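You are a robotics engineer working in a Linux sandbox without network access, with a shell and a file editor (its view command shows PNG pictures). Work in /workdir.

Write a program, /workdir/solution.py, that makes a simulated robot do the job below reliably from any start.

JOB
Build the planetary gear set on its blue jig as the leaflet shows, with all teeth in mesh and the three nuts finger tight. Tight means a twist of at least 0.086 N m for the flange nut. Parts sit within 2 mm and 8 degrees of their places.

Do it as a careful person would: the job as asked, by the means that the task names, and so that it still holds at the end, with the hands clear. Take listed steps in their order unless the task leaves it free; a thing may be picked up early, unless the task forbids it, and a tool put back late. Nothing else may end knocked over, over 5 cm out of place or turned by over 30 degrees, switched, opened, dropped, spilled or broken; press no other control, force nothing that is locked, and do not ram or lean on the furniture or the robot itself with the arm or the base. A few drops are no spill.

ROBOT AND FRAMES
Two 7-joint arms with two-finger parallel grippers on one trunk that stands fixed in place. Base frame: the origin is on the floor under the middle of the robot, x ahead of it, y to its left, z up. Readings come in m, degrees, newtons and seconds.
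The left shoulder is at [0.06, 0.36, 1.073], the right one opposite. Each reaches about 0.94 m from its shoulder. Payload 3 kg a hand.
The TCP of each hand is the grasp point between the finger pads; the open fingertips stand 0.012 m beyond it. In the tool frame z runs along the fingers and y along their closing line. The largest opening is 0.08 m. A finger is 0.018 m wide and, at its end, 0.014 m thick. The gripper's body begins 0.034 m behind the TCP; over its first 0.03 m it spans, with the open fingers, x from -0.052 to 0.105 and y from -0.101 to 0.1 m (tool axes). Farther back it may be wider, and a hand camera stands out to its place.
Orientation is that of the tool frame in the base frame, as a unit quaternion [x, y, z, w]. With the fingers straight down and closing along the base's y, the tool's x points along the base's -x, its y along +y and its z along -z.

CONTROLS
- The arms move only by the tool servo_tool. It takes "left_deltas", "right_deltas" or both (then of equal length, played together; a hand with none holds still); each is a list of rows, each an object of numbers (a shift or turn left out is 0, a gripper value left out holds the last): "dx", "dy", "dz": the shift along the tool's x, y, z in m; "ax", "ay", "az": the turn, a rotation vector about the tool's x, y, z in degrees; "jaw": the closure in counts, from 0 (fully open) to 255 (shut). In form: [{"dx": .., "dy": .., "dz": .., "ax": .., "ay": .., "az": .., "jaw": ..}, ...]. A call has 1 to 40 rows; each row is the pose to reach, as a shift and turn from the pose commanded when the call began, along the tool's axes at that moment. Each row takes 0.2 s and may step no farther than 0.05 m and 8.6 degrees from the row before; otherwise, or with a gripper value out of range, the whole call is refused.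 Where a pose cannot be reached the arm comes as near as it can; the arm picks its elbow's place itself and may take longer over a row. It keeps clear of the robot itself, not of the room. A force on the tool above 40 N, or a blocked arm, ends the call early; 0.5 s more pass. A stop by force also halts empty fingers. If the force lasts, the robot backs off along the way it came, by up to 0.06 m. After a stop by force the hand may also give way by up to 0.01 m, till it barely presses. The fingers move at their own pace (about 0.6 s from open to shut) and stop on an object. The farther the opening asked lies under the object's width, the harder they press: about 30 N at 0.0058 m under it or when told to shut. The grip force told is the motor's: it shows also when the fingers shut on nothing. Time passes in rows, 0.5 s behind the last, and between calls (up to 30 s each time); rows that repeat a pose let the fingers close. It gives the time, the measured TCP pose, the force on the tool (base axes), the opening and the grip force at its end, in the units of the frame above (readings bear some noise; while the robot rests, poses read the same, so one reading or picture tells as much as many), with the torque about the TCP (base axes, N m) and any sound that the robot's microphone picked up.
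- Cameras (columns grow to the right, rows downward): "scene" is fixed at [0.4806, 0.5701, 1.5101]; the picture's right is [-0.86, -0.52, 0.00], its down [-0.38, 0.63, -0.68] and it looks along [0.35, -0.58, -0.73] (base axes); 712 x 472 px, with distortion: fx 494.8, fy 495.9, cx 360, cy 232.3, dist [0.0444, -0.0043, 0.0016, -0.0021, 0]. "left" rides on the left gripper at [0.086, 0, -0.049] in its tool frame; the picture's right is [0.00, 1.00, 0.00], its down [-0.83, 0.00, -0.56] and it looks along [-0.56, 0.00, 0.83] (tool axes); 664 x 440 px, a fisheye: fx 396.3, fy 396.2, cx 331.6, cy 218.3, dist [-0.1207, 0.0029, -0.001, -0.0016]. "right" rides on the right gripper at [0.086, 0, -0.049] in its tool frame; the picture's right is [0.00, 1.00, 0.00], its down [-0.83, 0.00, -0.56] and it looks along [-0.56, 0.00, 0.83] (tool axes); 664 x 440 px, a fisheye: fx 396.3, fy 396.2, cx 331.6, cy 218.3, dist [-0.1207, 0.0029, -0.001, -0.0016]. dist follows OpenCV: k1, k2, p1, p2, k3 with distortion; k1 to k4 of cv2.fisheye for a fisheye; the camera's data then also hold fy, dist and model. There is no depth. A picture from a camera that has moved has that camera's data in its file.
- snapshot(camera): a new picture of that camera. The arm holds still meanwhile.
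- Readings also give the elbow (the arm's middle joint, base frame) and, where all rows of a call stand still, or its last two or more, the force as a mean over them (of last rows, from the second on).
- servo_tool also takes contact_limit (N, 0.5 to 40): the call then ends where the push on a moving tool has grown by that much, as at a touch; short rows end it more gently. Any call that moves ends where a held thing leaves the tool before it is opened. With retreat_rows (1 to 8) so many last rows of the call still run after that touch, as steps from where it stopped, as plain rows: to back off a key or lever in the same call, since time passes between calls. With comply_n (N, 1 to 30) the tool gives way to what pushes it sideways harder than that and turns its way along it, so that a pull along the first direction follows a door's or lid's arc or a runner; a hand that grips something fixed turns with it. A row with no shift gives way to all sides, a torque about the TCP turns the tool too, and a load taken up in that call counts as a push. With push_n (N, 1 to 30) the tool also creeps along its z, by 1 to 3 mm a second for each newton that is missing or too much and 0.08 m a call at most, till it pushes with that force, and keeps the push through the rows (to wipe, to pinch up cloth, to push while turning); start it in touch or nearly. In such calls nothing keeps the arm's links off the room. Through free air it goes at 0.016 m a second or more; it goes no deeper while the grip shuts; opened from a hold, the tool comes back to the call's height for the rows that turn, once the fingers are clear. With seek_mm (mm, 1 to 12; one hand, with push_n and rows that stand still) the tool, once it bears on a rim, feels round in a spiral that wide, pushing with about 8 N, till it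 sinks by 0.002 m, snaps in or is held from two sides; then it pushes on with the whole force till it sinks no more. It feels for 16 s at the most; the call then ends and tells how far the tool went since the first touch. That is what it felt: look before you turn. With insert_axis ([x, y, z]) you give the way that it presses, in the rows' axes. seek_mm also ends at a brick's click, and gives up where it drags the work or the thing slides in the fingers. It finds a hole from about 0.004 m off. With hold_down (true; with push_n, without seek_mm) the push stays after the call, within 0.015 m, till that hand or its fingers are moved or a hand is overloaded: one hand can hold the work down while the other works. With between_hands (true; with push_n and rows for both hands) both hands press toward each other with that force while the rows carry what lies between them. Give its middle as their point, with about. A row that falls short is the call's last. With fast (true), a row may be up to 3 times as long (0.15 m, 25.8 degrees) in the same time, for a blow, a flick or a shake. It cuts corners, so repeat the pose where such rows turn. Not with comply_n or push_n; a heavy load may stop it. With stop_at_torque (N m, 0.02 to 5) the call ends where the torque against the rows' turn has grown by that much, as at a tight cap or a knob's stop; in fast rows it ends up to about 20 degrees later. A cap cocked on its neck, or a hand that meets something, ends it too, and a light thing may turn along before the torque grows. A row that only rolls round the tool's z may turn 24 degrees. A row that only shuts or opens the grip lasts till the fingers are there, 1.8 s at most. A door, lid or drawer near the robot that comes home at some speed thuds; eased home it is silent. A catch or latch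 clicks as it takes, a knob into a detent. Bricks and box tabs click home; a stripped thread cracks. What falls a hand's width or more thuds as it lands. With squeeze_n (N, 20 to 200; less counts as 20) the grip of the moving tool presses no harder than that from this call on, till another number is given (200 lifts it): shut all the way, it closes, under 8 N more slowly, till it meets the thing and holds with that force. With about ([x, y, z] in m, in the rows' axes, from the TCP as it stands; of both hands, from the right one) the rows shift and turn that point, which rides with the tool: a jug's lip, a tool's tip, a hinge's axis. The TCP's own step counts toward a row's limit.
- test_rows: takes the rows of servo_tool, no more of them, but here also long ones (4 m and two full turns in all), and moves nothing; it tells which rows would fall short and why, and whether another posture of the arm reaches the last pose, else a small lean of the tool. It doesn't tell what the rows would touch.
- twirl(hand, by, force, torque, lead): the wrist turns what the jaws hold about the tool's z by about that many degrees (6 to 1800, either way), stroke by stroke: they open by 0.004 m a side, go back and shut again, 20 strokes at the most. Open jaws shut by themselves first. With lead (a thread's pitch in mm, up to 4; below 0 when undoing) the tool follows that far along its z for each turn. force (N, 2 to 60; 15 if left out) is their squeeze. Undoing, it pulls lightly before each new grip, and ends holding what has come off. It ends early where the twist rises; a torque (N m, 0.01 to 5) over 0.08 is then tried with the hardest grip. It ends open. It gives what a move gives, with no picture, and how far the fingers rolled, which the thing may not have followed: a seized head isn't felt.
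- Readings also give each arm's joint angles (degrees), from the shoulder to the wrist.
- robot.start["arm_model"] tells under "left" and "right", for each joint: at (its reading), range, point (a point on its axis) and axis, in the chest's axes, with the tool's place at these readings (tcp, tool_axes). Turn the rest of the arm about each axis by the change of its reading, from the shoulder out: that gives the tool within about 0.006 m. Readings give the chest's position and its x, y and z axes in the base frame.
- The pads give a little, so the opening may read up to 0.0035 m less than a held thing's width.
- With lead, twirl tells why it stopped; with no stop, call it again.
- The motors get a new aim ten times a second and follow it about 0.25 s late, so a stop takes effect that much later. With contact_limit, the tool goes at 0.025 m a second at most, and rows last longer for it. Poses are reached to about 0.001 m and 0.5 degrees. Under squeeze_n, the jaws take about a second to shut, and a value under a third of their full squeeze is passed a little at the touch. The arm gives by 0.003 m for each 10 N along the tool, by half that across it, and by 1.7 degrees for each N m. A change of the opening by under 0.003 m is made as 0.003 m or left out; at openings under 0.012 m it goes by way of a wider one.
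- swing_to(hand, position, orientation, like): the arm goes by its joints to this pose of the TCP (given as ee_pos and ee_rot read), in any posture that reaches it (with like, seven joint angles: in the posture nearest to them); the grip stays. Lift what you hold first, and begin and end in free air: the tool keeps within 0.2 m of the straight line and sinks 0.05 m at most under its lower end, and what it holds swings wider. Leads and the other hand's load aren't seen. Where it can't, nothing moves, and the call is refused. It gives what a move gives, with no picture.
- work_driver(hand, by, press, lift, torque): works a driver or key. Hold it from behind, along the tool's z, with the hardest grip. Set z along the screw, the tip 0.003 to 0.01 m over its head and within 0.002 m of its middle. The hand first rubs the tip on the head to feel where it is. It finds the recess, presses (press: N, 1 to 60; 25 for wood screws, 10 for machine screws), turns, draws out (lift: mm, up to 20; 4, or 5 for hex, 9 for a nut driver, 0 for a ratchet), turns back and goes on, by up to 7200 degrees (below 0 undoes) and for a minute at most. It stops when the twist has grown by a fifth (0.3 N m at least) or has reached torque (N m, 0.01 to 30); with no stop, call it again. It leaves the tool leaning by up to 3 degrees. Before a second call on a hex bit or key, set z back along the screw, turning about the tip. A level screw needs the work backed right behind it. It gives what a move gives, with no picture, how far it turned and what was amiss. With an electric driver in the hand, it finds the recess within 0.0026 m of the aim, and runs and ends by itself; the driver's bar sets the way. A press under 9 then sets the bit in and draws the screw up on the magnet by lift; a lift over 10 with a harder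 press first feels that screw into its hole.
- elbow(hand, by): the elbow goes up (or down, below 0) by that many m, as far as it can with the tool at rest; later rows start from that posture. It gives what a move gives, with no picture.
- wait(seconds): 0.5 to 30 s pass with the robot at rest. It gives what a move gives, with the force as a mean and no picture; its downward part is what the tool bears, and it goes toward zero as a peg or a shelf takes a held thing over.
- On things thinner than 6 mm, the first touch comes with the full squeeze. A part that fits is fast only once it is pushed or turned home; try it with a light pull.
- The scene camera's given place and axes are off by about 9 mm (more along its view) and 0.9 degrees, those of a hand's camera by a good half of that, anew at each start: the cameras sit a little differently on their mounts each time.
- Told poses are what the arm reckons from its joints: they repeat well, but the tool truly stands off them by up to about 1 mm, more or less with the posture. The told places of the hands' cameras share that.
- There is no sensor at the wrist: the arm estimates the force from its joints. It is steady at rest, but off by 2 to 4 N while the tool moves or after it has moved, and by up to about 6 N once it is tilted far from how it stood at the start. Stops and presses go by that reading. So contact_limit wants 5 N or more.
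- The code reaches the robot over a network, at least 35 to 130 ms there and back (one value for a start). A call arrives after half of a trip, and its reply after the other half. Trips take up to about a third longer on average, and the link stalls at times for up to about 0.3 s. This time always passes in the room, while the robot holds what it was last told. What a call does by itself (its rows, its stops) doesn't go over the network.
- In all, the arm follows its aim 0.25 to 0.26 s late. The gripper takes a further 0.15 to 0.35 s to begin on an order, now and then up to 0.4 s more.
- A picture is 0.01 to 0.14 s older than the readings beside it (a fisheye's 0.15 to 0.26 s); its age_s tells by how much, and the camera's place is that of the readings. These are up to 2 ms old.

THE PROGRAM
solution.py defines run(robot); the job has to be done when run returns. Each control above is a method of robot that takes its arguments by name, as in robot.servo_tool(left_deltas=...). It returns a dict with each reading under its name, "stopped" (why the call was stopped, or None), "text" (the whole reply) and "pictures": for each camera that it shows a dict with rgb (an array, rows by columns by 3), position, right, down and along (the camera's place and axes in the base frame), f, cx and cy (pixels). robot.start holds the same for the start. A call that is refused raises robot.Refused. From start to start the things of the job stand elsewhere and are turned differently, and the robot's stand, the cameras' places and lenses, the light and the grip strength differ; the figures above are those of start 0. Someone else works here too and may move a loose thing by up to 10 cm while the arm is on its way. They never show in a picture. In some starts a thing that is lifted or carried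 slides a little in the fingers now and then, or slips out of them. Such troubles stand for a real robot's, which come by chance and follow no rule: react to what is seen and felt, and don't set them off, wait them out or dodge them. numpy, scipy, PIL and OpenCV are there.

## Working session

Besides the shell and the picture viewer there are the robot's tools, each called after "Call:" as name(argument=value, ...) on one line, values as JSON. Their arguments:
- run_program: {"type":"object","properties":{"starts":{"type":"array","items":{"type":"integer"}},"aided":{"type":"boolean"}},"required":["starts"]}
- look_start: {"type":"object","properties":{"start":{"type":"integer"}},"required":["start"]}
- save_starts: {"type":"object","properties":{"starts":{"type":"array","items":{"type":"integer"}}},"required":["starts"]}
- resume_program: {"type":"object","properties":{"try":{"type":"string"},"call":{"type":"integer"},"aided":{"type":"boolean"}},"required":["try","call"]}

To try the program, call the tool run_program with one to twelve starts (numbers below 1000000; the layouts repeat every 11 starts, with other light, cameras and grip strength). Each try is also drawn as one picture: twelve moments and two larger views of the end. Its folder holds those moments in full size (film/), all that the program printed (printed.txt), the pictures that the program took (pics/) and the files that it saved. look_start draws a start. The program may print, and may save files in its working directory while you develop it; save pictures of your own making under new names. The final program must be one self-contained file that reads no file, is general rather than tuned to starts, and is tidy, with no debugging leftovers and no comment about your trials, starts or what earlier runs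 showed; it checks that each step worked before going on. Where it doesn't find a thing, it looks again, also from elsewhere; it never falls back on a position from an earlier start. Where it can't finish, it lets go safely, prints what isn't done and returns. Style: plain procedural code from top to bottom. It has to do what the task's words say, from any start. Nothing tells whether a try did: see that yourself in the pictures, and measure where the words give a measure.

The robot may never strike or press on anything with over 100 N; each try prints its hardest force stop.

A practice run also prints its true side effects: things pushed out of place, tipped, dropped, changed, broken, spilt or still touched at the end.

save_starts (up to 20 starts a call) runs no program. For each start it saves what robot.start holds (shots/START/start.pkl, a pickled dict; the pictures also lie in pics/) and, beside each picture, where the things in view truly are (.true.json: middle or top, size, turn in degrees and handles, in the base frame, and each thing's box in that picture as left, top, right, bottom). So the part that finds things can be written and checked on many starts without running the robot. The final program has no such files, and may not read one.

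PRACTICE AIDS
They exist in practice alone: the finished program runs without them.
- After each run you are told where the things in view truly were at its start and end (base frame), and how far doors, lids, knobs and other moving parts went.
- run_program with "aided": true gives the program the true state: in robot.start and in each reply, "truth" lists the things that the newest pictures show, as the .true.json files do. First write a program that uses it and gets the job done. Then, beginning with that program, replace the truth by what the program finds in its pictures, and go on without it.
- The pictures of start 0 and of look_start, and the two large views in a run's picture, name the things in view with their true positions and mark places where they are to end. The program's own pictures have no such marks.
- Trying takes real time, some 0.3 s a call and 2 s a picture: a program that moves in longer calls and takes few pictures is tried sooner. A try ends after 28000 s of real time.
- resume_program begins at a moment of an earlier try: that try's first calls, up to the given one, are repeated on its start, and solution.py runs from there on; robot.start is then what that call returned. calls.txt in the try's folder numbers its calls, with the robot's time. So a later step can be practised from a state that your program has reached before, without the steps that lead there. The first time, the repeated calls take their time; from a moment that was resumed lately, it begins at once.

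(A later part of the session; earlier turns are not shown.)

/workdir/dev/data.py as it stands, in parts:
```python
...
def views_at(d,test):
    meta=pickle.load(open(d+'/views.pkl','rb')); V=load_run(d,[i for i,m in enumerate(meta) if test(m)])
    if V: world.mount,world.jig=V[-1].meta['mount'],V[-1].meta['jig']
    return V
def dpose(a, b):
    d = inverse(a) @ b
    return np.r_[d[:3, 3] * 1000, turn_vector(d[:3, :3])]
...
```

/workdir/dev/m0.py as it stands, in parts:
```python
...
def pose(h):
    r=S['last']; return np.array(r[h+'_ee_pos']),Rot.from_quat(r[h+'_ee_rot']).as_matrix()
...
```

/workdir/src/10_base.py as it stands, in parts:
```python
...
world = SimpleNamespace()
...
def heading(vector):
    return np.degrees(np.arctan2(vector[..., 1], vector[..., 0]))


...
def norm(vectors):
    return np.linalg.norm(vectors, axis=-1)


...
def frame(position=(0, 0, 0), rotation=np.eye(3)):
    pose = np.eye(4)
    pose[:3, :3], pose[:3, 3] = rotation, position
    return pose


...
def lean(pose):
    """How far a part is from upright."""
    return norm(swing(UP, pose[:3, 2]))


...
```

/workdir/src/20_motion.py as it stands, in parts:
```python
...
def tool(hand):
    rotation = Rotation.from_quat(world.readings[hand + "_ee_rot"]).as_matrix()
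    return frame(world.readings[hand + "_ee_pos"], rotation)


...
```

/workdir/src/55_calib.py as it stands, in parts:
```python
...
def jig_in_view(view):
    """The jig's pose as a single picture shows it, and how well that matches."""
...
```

```bash
cd /workdir
cat > tmp/t.py <<'EOF'
exec(open('dev/data.py').read())
for d in ('runs/008_start18','runs/008_start19'):
    V=views_at(d,lambda m:m['call']<28 or (len(m['built'])<4 and m['call']>64 and norm(m['tool'][:2,3]-[.76,.015])<.06))
    print(d,dpose(np.eye(4),world.mount['left']),dpose(np.eye(4),world.mount['right']))
    for v in V:
        s,p=jig_in_view(v)
        print(v.name[0],v.meta['call'],'yaw %4.0f tilt %2.0f h %3.0f'%(heading(-v.tool[:3,0]),180-lean(v.tool),v.tool[2,3]*1000-780),'%.2f'%s,dpose(frame([.76,.015,.78]),p))
EOF
python3 tmp/t.py
```

```text
runs/008_start18 [ 2.1 -0.7 -7.7  0.  -0.   0.3] [-9.1 -1.3 -3.9  0.1  0.3 -0.5]
l 3 yaw  -26 tilt 180 h 160 1.01 [ 1.2  0.3  0.3 -0.1 -0.2 -0.1]
l 5 yaw  -96 tilt  0 h 110 1.01 [ 0.8  0.5 -0.4 -0.1 -0.2 -0.1]
l 7 yaw  -27 tilt  0 h 110 1.01 [ 0.8  0.5 -0.3 -0.  -0.2 -0.2]
l 9 yaw   44 tilt  0 h 110 0.98 [ 0.7  0.7  0.  -0.2 -0.  -0.1]
l 12 yaw -176 tilt  0 h 110 0.99 [ 0.9  0.3 -0.4  0.  -0.7 -0. ]
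r 19 yaw   28 tilt  0 h 160 1.00 [ 1.4  0.7 -0.4 -0.   0.1 -0.1]
r 21 yaw  -42 tilt  0 h 110 1.02 [ 1.1  0.8  0.3 -0.   0.1 -0.2]
r 23 yaw   28 tilt  0 h 110 1.01 [ 1.2  0.7  0.   0.3 -0.3 -0.2]
r 25 yaw   98 tilt  0 h 109 1.04 [ 1.2  0.5 -0.2  0.4 -0.4 -0.2]
r 27 yaw  178 tilt  0 h 110 1.02 [ 1.3  0.7 -0.3 -0.1 -0.5 -0.2]
r 82 yaw   60 tilt  8 h  28 0.98 [ 0.8  0.5 -0.1  0.1 -0.2 -0.1]
r 91 yaw   60 tilt  8 h  58 1.00 [ 1.   1.  -0.4 -0.  -0.3 -0.1]
l 153 yaw  179 tilt 15 h  59 0.31 [ 0.3 -8.6  4.7  0.2  9.8 12.3]
l 162 yaw  179 tilt 15 h  61 0.17 [-44.5   1.8 -89.3   0.1   0.5   1.9]
l 180 yaw -105 tilt  8 h  60 0.22 [  9.7  -4.5 -18.1  21.3 -33.   22.4]
l 190 yaw -105 tilt  8 h  63 0.92 [ 0.2  0.7  0.  -0.1 -0.  -0.2]
r 209 yaw  105 tilt  8 h  59 0.12 [  8.1  -2.3 -11.2 -21.1 -33.1 -21.5]
r 219 yaw  105 tilt  8 h  62 0.18 [ 25.1  77.9 -92.  -38.5   2.5  -4.1]
runs/008_start19 [-6.2  1.  -9.6 -0.6  0.1 -0.2] [ 4.4  0.   4.2 -0.5 -0.2  0.1]
l 3 yaw  -26 tilt  0 h 150 1.00 [-0.4  0.1 -0.8 -0.   0.1 -0.3]
l 5 yaw  -96 tilt  0 h 100 1.01 [-1.   0.6 -0.3 -0.2 -0.  -0.3]
l 7 yaw  -26 tilt 180 h 100 0.98 [-0.9  0.6 -0.9 -0.2  0.2 -0.3]
l 9 yaw   44 tilt  0 h 100 0.96 [-0.8  0.3 -0.9  0.   0.  -0.3]
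l 12 yaw -176 tilt  0 h 100 1.02 [-0.8  0.3 -1.1  0.   0.1 -0.3]
r 19 yaw   28 tilt  0 h 160 0.97 [-0.7  0.2 -1.3 -0.1  0.3 -0.2]
r 21 yaw  -41 tilt  0 h 109 1.02 [-0.9  0.1  0.3 -0.1  0.1 -0.3]
r 23 yaw   28 tilt  0 h 109 1.01 [-1.1  0.1 -0.8  0.1 -0.2 -0.3]
r 25 yaw   98 tilt  0 h 109 1.02 [-1.  -0.  -0.9 -0.1 -0.  -0.3]
r 27 yaw  179 tilt  0 h 109 1.01 [-1.3  0.2 -0.9 -0.   0.2 -0.2]
r 82 yaw   60 tilt  8 h  27 0.94 [-1.2  0.4 -0.8  0.1 -0.1 -0.3]
r 90 yaw   60 tilt  8 h  57 0.95 [-1.2  0.2 -0.9  0.1 -0.1 -0.2]
l 154 yaw  180 tilt 15 h  59 0.22 [ 34.6  -4.6  55.5 -18.9 -16.4   3.4]
l 163 yaw  180 tilt 15 h  59 0.12 [-47.2  -3.  -92.1  -0.3   1.3  -3. ]
r 183 yaw  180 tilt  8 h  60 1.03 [-1.5  0.4 -0.8  0.3 -0.1 -0.4]
r 191 yaw  180 tilt  8 h  61 0.97 [-1.5  0.4 -0.6  0.2 -0.1 -0.4]
r 209 yaw   74 tilt  1 h  59 0.24 [ 24.4  27.  -37.9 -11.4 -45.3 -31.7]
r 216 yaw   74 tilt  0 h  61 0.16 [ 44.8  54.6 -50.6 -30.8   2.5  -2.6]
```

```bash
cd /workdir; ls; ls src dev runs; wc -l src/*.py dev/*.py
```

```text
dev
pics
runs
shots
solution.py
src
start0
tmp
dev:
base0.py
cam.py
collect.py
data.py
e1.py
e2.py
hook.py
lg.sh
m0.py
mont.py
par.sh

runs:
002_start0
003_start0
004_start0
005_start0
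006_start0
007_start11
007_start12
007_start13
007_start14
007_start15
007_start16
007_start17
007_start18
007_start19
007_start20
007_start21
008_start18
008_start19
009_start18
010_start19
011_start18
012_start18

src:
10_base.py
20_motion.py
30_camera.py
40_models.py
50_match.py
55_calib.py
60_find.py
65_survey.py
70_plan.py
80_steps.py
  129 src/10_base.py
  153 src/20_motion.py
  107 src/30_camera.py
   87 src/40_models.py
  155 src/50_match.py
   49 src/55_calib.py
  147 src/60_find.py
   45 src/65_survey.py
  184 src/70_plan.py
   56 src/80_steps.py
   27 dev/base0.py
   28 dev/cam.py
   18 dev/collect.py
   64 dev/data.py
   40 dev/e1.py
   23 dev/e2.py
   41 dev/hook.py
   59 dev/m0.py
   14 dev/mont.py
 1426 total
```

```bash
cd /workdir; cat src/10_base.py src/20_motion.py src/30_camera.py
```

```text
"""Build the planetary gear set on its jig, in the order of the leaflet.

Lengths are in metres and angles in degrees. Poses are 4 x 4 matrices in the base
frame. A part's frame lies in the middle of its underside, with z along its axis.
The jig's frame lies in the middle of the plane that the gears rest on.
"""
from functools import lru_cache
from types import SimpleNamespace

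import cv2
import numpy as np
from scipy import ndimage
from scipy.optimize import differential_evolution, least_squares
from scipy.spatial import cKDTree
from scipy.spatial.transform import Rotation

MM = 0.001
UP = np.array([0.0, 0.0, 1.0])
HANDS = ("left", "right")
SIDE = {"left": 1, "right": -1}
SHOULDER = {hand: np.array([0.06, 0.36 * SIDE[hand], 1.073]) for hand in HANDS}
FULL_GAP = 0.08
FINGERTIP = 12.3 * MM

# The jig; heights count from the plane that the gears rest on.
TABLE = -40 * MM
PIN_CIRCLE = 43.875 * MM
PIN_TOP = 37 * MM
PIN_SHOULDER = 18.5 * MM
POST_TOP = 13 * MM
BOARD_THICKNESS = 8 * MM
MAP_CELL = 2 * MM

# The parts: radius, height and the turn after which they look the same.
RADIUS = {"washer": 19 * MM, "bearing": 9 * MM, "planet": 19 * MM, "sun": 29 * MM,
          "ring": 69 * MM, "plate": 54 * MM, "nut": 8.5 * MM}
HEIGHT = {"washer": 2 * MM, "bearing": 18 * MM, "planet": 18 * MM, "sun": 58 * MM,
          "ring": 18 * MM, "plate": 17 * MM, "nut": 11 * MM}
PERIOD = {"washer": 1, "bearing": 1, "planet": 360 / 15, "sun": 360 / 24,
          "ring": 360 / 54, "plate": 120, "nut": 60}
REVERSIBLE = ("washer", "bearing", "planet", "ring")
ORDER = ["washer"] + ["bearing"] * 3 + ["planet"] * 3 + ["sun", "ring", "plate"] + ["nut"] * 3

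world = SimpleNamespace()


class Setback(Exception):
    """A step did not work out."""


# ---------------------------------------------------------------- geometry

def turn(vector):
    return Rotation.from_rotvec(vector, degrees=True).as_matrix()


def turn_vector(rotation):
    return Rotation.from_matrix(rotation).as_rotvec(degrees=True)


def spin(angle):
    return turn([0, 0, angle])


def heading(vector):
    return np.degrees(np.arctan2(vector[..., 1], vector[..., 0]))


def wrap(angle, period=360):
    return (angle + period / 2) % period - period / 2


def norm(vectors):
    return np.linalg.norm(vectors, axis=-1)


def unit(vectors):
    return vectors / (norm(vectors)[..., None] + 1e-12)


def swing(start, end):
    """The shortest turn from one direction to another, as a rotation vector."""
    axis = np.cross(start, end)
    return unit(axis) * np.degrees(np.arctan2(norm(axis), np.sum(start * end, -1)))[..., None]


def frame(position=(0, 0, 0), rotation=np.eye(3)):
    pose = np.eye(4)
    pose[:3, :3], pose[:3, 3] = rotation, position
    return pose


def inverse(pose):
    return np.linalg.inv(pose)


def transform(pose, points):
    return np.asarray(points) @ pose[:3, :3].T + pose[:3, 3]


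def shifted(pose, offset):
    return frame(offset) @ pose


def raised(pose, height):
    return shifted(pose, UP * height)


def nudged(pose, step):
    """The pose after a shift (mm) and a turn, both along its own axes."""
    return pose @ frame(np.asarray(step[:3]) * MM, turn(step[3:]))


def lean(pose):
    """How far a part is from upright."""
    return norm(swing(UP, pose[:3, 2]))


def pointing_down(yaw, tilt=0.0):
    """A tool orientation: fingers down, then tilted about their closing line."""
    return spin(yaw) @ turn([0, tilt + 180, 0])


def circle(radius, height=0.0, count=48, middle=(0, 0)):
    angles = np.linspace(0, 2 * np.pi, count, endpoint=False)
    return np.c_[middle[0] + radius * np.cos(angles), middle[1] + radius * np.sin(angles),
                 np.full(count, height)]


# ---------------------------------------------------------------- moving

def call(control, **arguments):
    """Use a control of the robot and keep its readings."""
    try:
        reply = getattr(world.robot, control)(**arguments)
    except world.robot.Refused as refusal:
        raise Setback(f"{control} was refused: {refusal}")
    world.readings.update(reply)
    return reply


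def tool(hand):
    rotation = Rotation.from_quat(world.readings[hand + "_ee_rot"]).as_matrix()
    return frame(world.readings[hand + "_ee_pos"], rotation)


def finger_gap(hand):
    return world.readings[hand + "_finger_gap"]


def jaw_counts(gap):
    return float(np.clip(255 * (1 - gap / FULL_GAP), 0, 255))


def outward(hand, point):
    """The heading from an arm's shoulder to a point."""
    return heading(point - SHOULDER[hand])


def nearer_hand(point):
    return min(HANDS, key=lambda hand: norm(point - SHOULDER[hand]))


def other_hand(hand):
    return HANDS[1 - HANDS.index(hand)]


def wrist_roll(hand, poses):
    """Split tool orientations into the roll from the wrist's mid range and a lean."""
    leaning = swing(-UP, poses[..., :3, 2])
    level = turn(-leaning) @ poses[..., :3, :3]
    middle = outward(hand, poses[..., :3, 3]) - 45 * SIDE[hand]
    return wrap(heading(-level[..., 0]) - middle), leaning


def spare_reach(hand, poses):
    """How much farther the arm could stretch at these tool poses; below 0 it can't get there."""
    upper_arm, forearm, wrist_offset, hand_length = 0.3266, 0.3928, 0.088, 0.207
    axis = poses[..., :3, 2]
    flange = poses[..., :3, 3] - hand_length * axis - SHOULDER[hand]
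    across = flange - np.sum(flange * axis, -1)[..., None] * axis
    wrist = flange - wrist_offset * unit(across)
    length = norm(wrist)
    corner = np.arccos(np.clip((forearm ** 2 + length ** 2 - upper_arm ** 2) / (2 * forearm * length), -1, 1))
    forearm_slope = np.degrees(corner - np.arcsin(wrist[..., 2] / length)) + 12
    tilt = np.degrees(np.arctan2(np.sum(axis[..., :2] * unit(wrist[..., :2]), -1), -axis[..., 2]))
    within_limits = (90 - forearm_slope - tilt > -26) & (abs(wrist_roll(hand, poses)[0]) < 158)
    return np.where(within_limits & (length > 0.3), 0.714 - length, -1.0)


def servo(hand, poses, gap=None, **options):
    """Play tool poses as the rows of one call."""
    back = inverse(tool(hand))
    rows = []
    for pose in poses:
        delta = back @ pose
        values = np.r_[delta[:3, 3], turn_vector(delta[:3, :3])]
        rows.append(dict(zip(("dx", "dy", "dz", "ax", "ay", "az"), values.tolist())))
        if gap is not None:
            rows[-1]["jaw"] = jaw_counts(gap)
    return call("servo_tool", **{hand + "_deltas": rows}, **options)


def straight_path(hand, start, end, step=0.04):
    """Poses along a straight line, with the wrist rolling the way its joint allows."""
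    (roll0, lean0), (roll1, lean1) = wrist_roll(hand, start), wrist_roll(hand, end)
    yaw0 = roll0 + outward(hand, start[:3, 3]) - 45 * SIDE[hand]
    yaw1 = roll1 + outward(hand, end[:3, 3]) - 45 * SIDE[hand]
    way = end[:3, 3] - start[:3, 3]
    count = int(np.ceil(max(norm(way) / step, np.hypot(yaw1 - yaw0, norm(lean1 - lean0)) / 7, 1)))
    return [frame(start[:3, 3] + way * t,
                  turn(lean0 + (lean1 - lean0) * t) @ pointing_down(yaw0 + (yaw1 - yaw0) * t))
            for t in np.arange(1, count + 1) / count]


def move(hand, pose, gap=None, step=0.04, rest=0):
    """Go straight to a pose through free air, then stand still for `rest` rows."""
    path = straight_path(hand, tool(hand), pose, step)
    for first in range(0, len(path), 22):
        rows = path[first:first + 22] + [pose] * rest * (first + 22 >= len(path))
        reply = servo(hand, rows, gap)
        error = inverse(rows[-1]) @ tool(hand)
        if norm(error[:3, 3]) > 8 * MM or norm(turn_vector(error[:3, :3])) > 4:
            raise Setback(f"the {hand} hand was held up: {reply['stopped'] or 'out of reach'}")


def settle(hand, pose, tolerance=0.3 * MM, tries=5):
    """Work off the small error that joint friction leaves after a move."""
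    for _ in range(tries):
        now = tool(hand)
        offset = pose[:3, 3] - now[:3, 3]
        twist = turn_vector(pose[:3, :3] @ now[:3, :3].T)
        if norm(offset * [1, 1, 0.5]) < tolerance and norm(twist) < 0.6:
            return
        servo(hand, [frame(now[:3, 3] + 0.7 * offset, turn(0.7 * twist) @ now[:3, :3])] * 2)


def feel(hand, offset, limit=6, step=1.0 * MM):
    """Shift the tool slowly and tell whether it touched something on the way."""
    count = int(np.clip(np.ceil(norm(offset) / step), 1, 38))
    start = tool(hand)
    rows = [shifted(start, offset * (index + 1) / count) for index in range(count)]
    return bool(servo(hand, rows, contact_limit=limit)["stopped"])


def lower(hand, pose, limit=8, step=2.5 * MM):
    """Go slowly down to a pose and tell whether the tool touched something on the way."""
    return bool(servo(hand, straight_path(hand, tool(hand), pose, step), contact_limit=limit)["stopped"])


def set_gap(hand, gap):
    servo(hand, [tool(hand)] * 2, gap)


def travel_height():
    return world.jig[2, 3] + 0.11


def rise(hand):
    """Go straight up until the hand is above everything on the table."""
    missing = travel_height() - tool(hand)[2, 3]
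    if missing > 5 * MM:
        move(hand, raised(tool(hand), missing), step=0.025)


def park(hand):
    """Take an arm back to its own side."""
    pose = frame([0.45, 0.42 * SIDE[hand], travel_height() + 0.12], pointing_down(0))
    if norm(tool(hand)[:3, 3] - pose[:3, 3]) > 0.02:
        rise(hand)
        move(hand, pose)


def travel(hand, pose, gap=None, rest=2):
    """Go to a pose over the top of the things on the table, with the other arm out of the way."""
    park(other_hand(hand))
    rise(hand)
    if pose[2, 3] < travel_height() - 5 * MM:
        move(hand, raised(pose, travel_height() - pose[2, 3]), gap)
    move(hand, pose, gap, rest=rest)


# ---------------------------------------------------------------- pictures

def make_view(name, picture):
    """A picture with its camera's data and, for a hand camera, the state of that hand."""
    left, _, right = np.linalg.svd(np.c_[picture["right"], picture["down"], picture["along"]])
    rgb = picture["rgb"].astype(np.float32)
    view = SimpleNamespace(name=name, lens=picture, told=frame(picture["position"], left @ right),
                           colour=cv2.GaussianBlur(rgb, (0, 0), 1.0), tool=None, gap=None,
                           blockers=[(part.kind, part.pose) for part in world.built])
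    if name in HANDS:
        view.tool, view.gap = tool(name), finger_gap(name)
    return view


def look(name):
    return make_view(name, call("snapshot", camera=name)["pictures"][name])


def camera(view):
    return view.told @ world.mount[view.name]


def project(view, points):
    """Pixels (column, row) of points given in the base frame."""
    local = transform(inverse(camera(view)), points)
    x, y, z = local[..., 0], local[..., 1], local[..., 2]
    lens, k = view.lens, view.lens["dist"]
    if lens["model"] == "fisheye":
        radius = np.hypot(x, y) + 1e-12
        angle = np.minimum(np.arctan2(radius, z), 1.45)
        square = angle ** 2
        scale = angle * (1 + square * (k[0] + square * (k[1] + square * (k[2] + square * k[3])))) / radius
        u, v = x * scale, y * scale
    else:
        x, y = np.clip([x, y] / np.maximum(z, 1e-3), -1.5, 1.5)
        square = x ** 2 + y ** 2
        scale = 1 + square * (k[0] + square * (k[1] + square * k[4]))
        u = x * scale + 2 * k[2] * x * y + k[3] * (square + 2 * x * x)
        v = y * scale + 2 * k[3] * x * y + k[2] * (square + 2 * y * y)
    return np.stack([lens["cx"] + lens["f"] * u, lens["cy"] + lens["fy"] * v], -1)


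def sample(image, pixels):
    """Image values at a 2D array of pixels; 0 outside the image."""
    return cv2.remap(image, pixels.astype(np.float32), None, cv2.INTER_LINEAR)


def warmth(colour):
    """Above 0 for bronze, below 0 for blue."""
    return (colour[..., 0] - colour[..., 2]) / (colour.sum(-1) + 30)


def level_grid(pose, half_x, half_y, cell):
    x, y = np.meshgrid(np.arange(-half_x, half_x + cell / 2, cell),
                       np.arange(-half_y, half_y + cell / 2, cell), indexing="ij")
    return transform(pose, np.stack([x, y, np.zeros_like(x)], -1))


def ring_mean(image, inner, outer, cell):
    """The mean of an image over a ring round each of its cells."""
    count = int(outer / cell)
    radius = np.hypot(*np.mgrid[-count:count + 1, -count:count + 1]) * cell
    kernel = ((radius >= inner) & (radius <= outer)).astype(np.float32)
    return cv2.filter2D(image.astype(np.float32), -1, kernel / kernel.sum(), borderType=cv2.BORDER_CONSTANT)


def viewpoint(hand, target, height, roll=0.0, slant=34.0):
    """A tool pose, `height` over a target, whose camera sees the target at `slant` from the vertical.

    With no roll the camera looks away from the shoulder. Out of reach, the pose is drawn back.
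    """
    yaw = outward(hand, target) + roll
    ahead = 0.086 - (height + 0.049) * np.tan(np.radians(slant))
    pose = frame(target + UP * height + spin(yaw)[:, 0] * ahead, pointing_down(yaw))
    for _ in range(60):
        if spare_reach(hand, pose) > 4 * MM or norm((pose[:3, 3] - SHOULDER[hand])[:2]) < 0.6:
            break
        pose = shifted(pose, -5 * MM * spin(yaw - roll)[:, 0])
    return pose


def spot_jig(views, around, half_size, heights, cell):
    """The middle of the likeliest blue ring with a dark inside, and how well it matches."""
    best = (-1.0, None)
    for height in heights:
        grid = level_grid(frame([around[0], around[1], height]), half_size, half_size, cell)
        score = 0
        for view in views:
            colour = sample(view.colour, project(view, grid))
            blue = warmth(colour) < -0.08
            score = score + ring_mean(blue, 0.061, 0.072, cell) - ring_mean(blue, 0, 0.056, cell)
            score = score - ring_mean(blue, 0.13, 0.14, cell)
        index = np.unravel_index(score.argmax(), score.shape)
        best = max(best, (score[index], grid[index]), key=lambda entry: entry[0])
    return best


def pin_heading(views, middle):
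    """The heading of one of the pins, from the bronze washers round their feet."""
    score = np.zeros(120)
    rings = middle + circle(PIN_CIRCLE, count=360)[:, None] + circle(9.5 * MM, count=16)
    for view in views:
        bronze = warmth(sample(view.colour, project(view, rings))) > 0.18
        score += bronze.mean(1).reshape(3, 120).sum(0)
    return float(ndimage.gaussian_filter1d(score, 4, mode="wrap").argmax())
```

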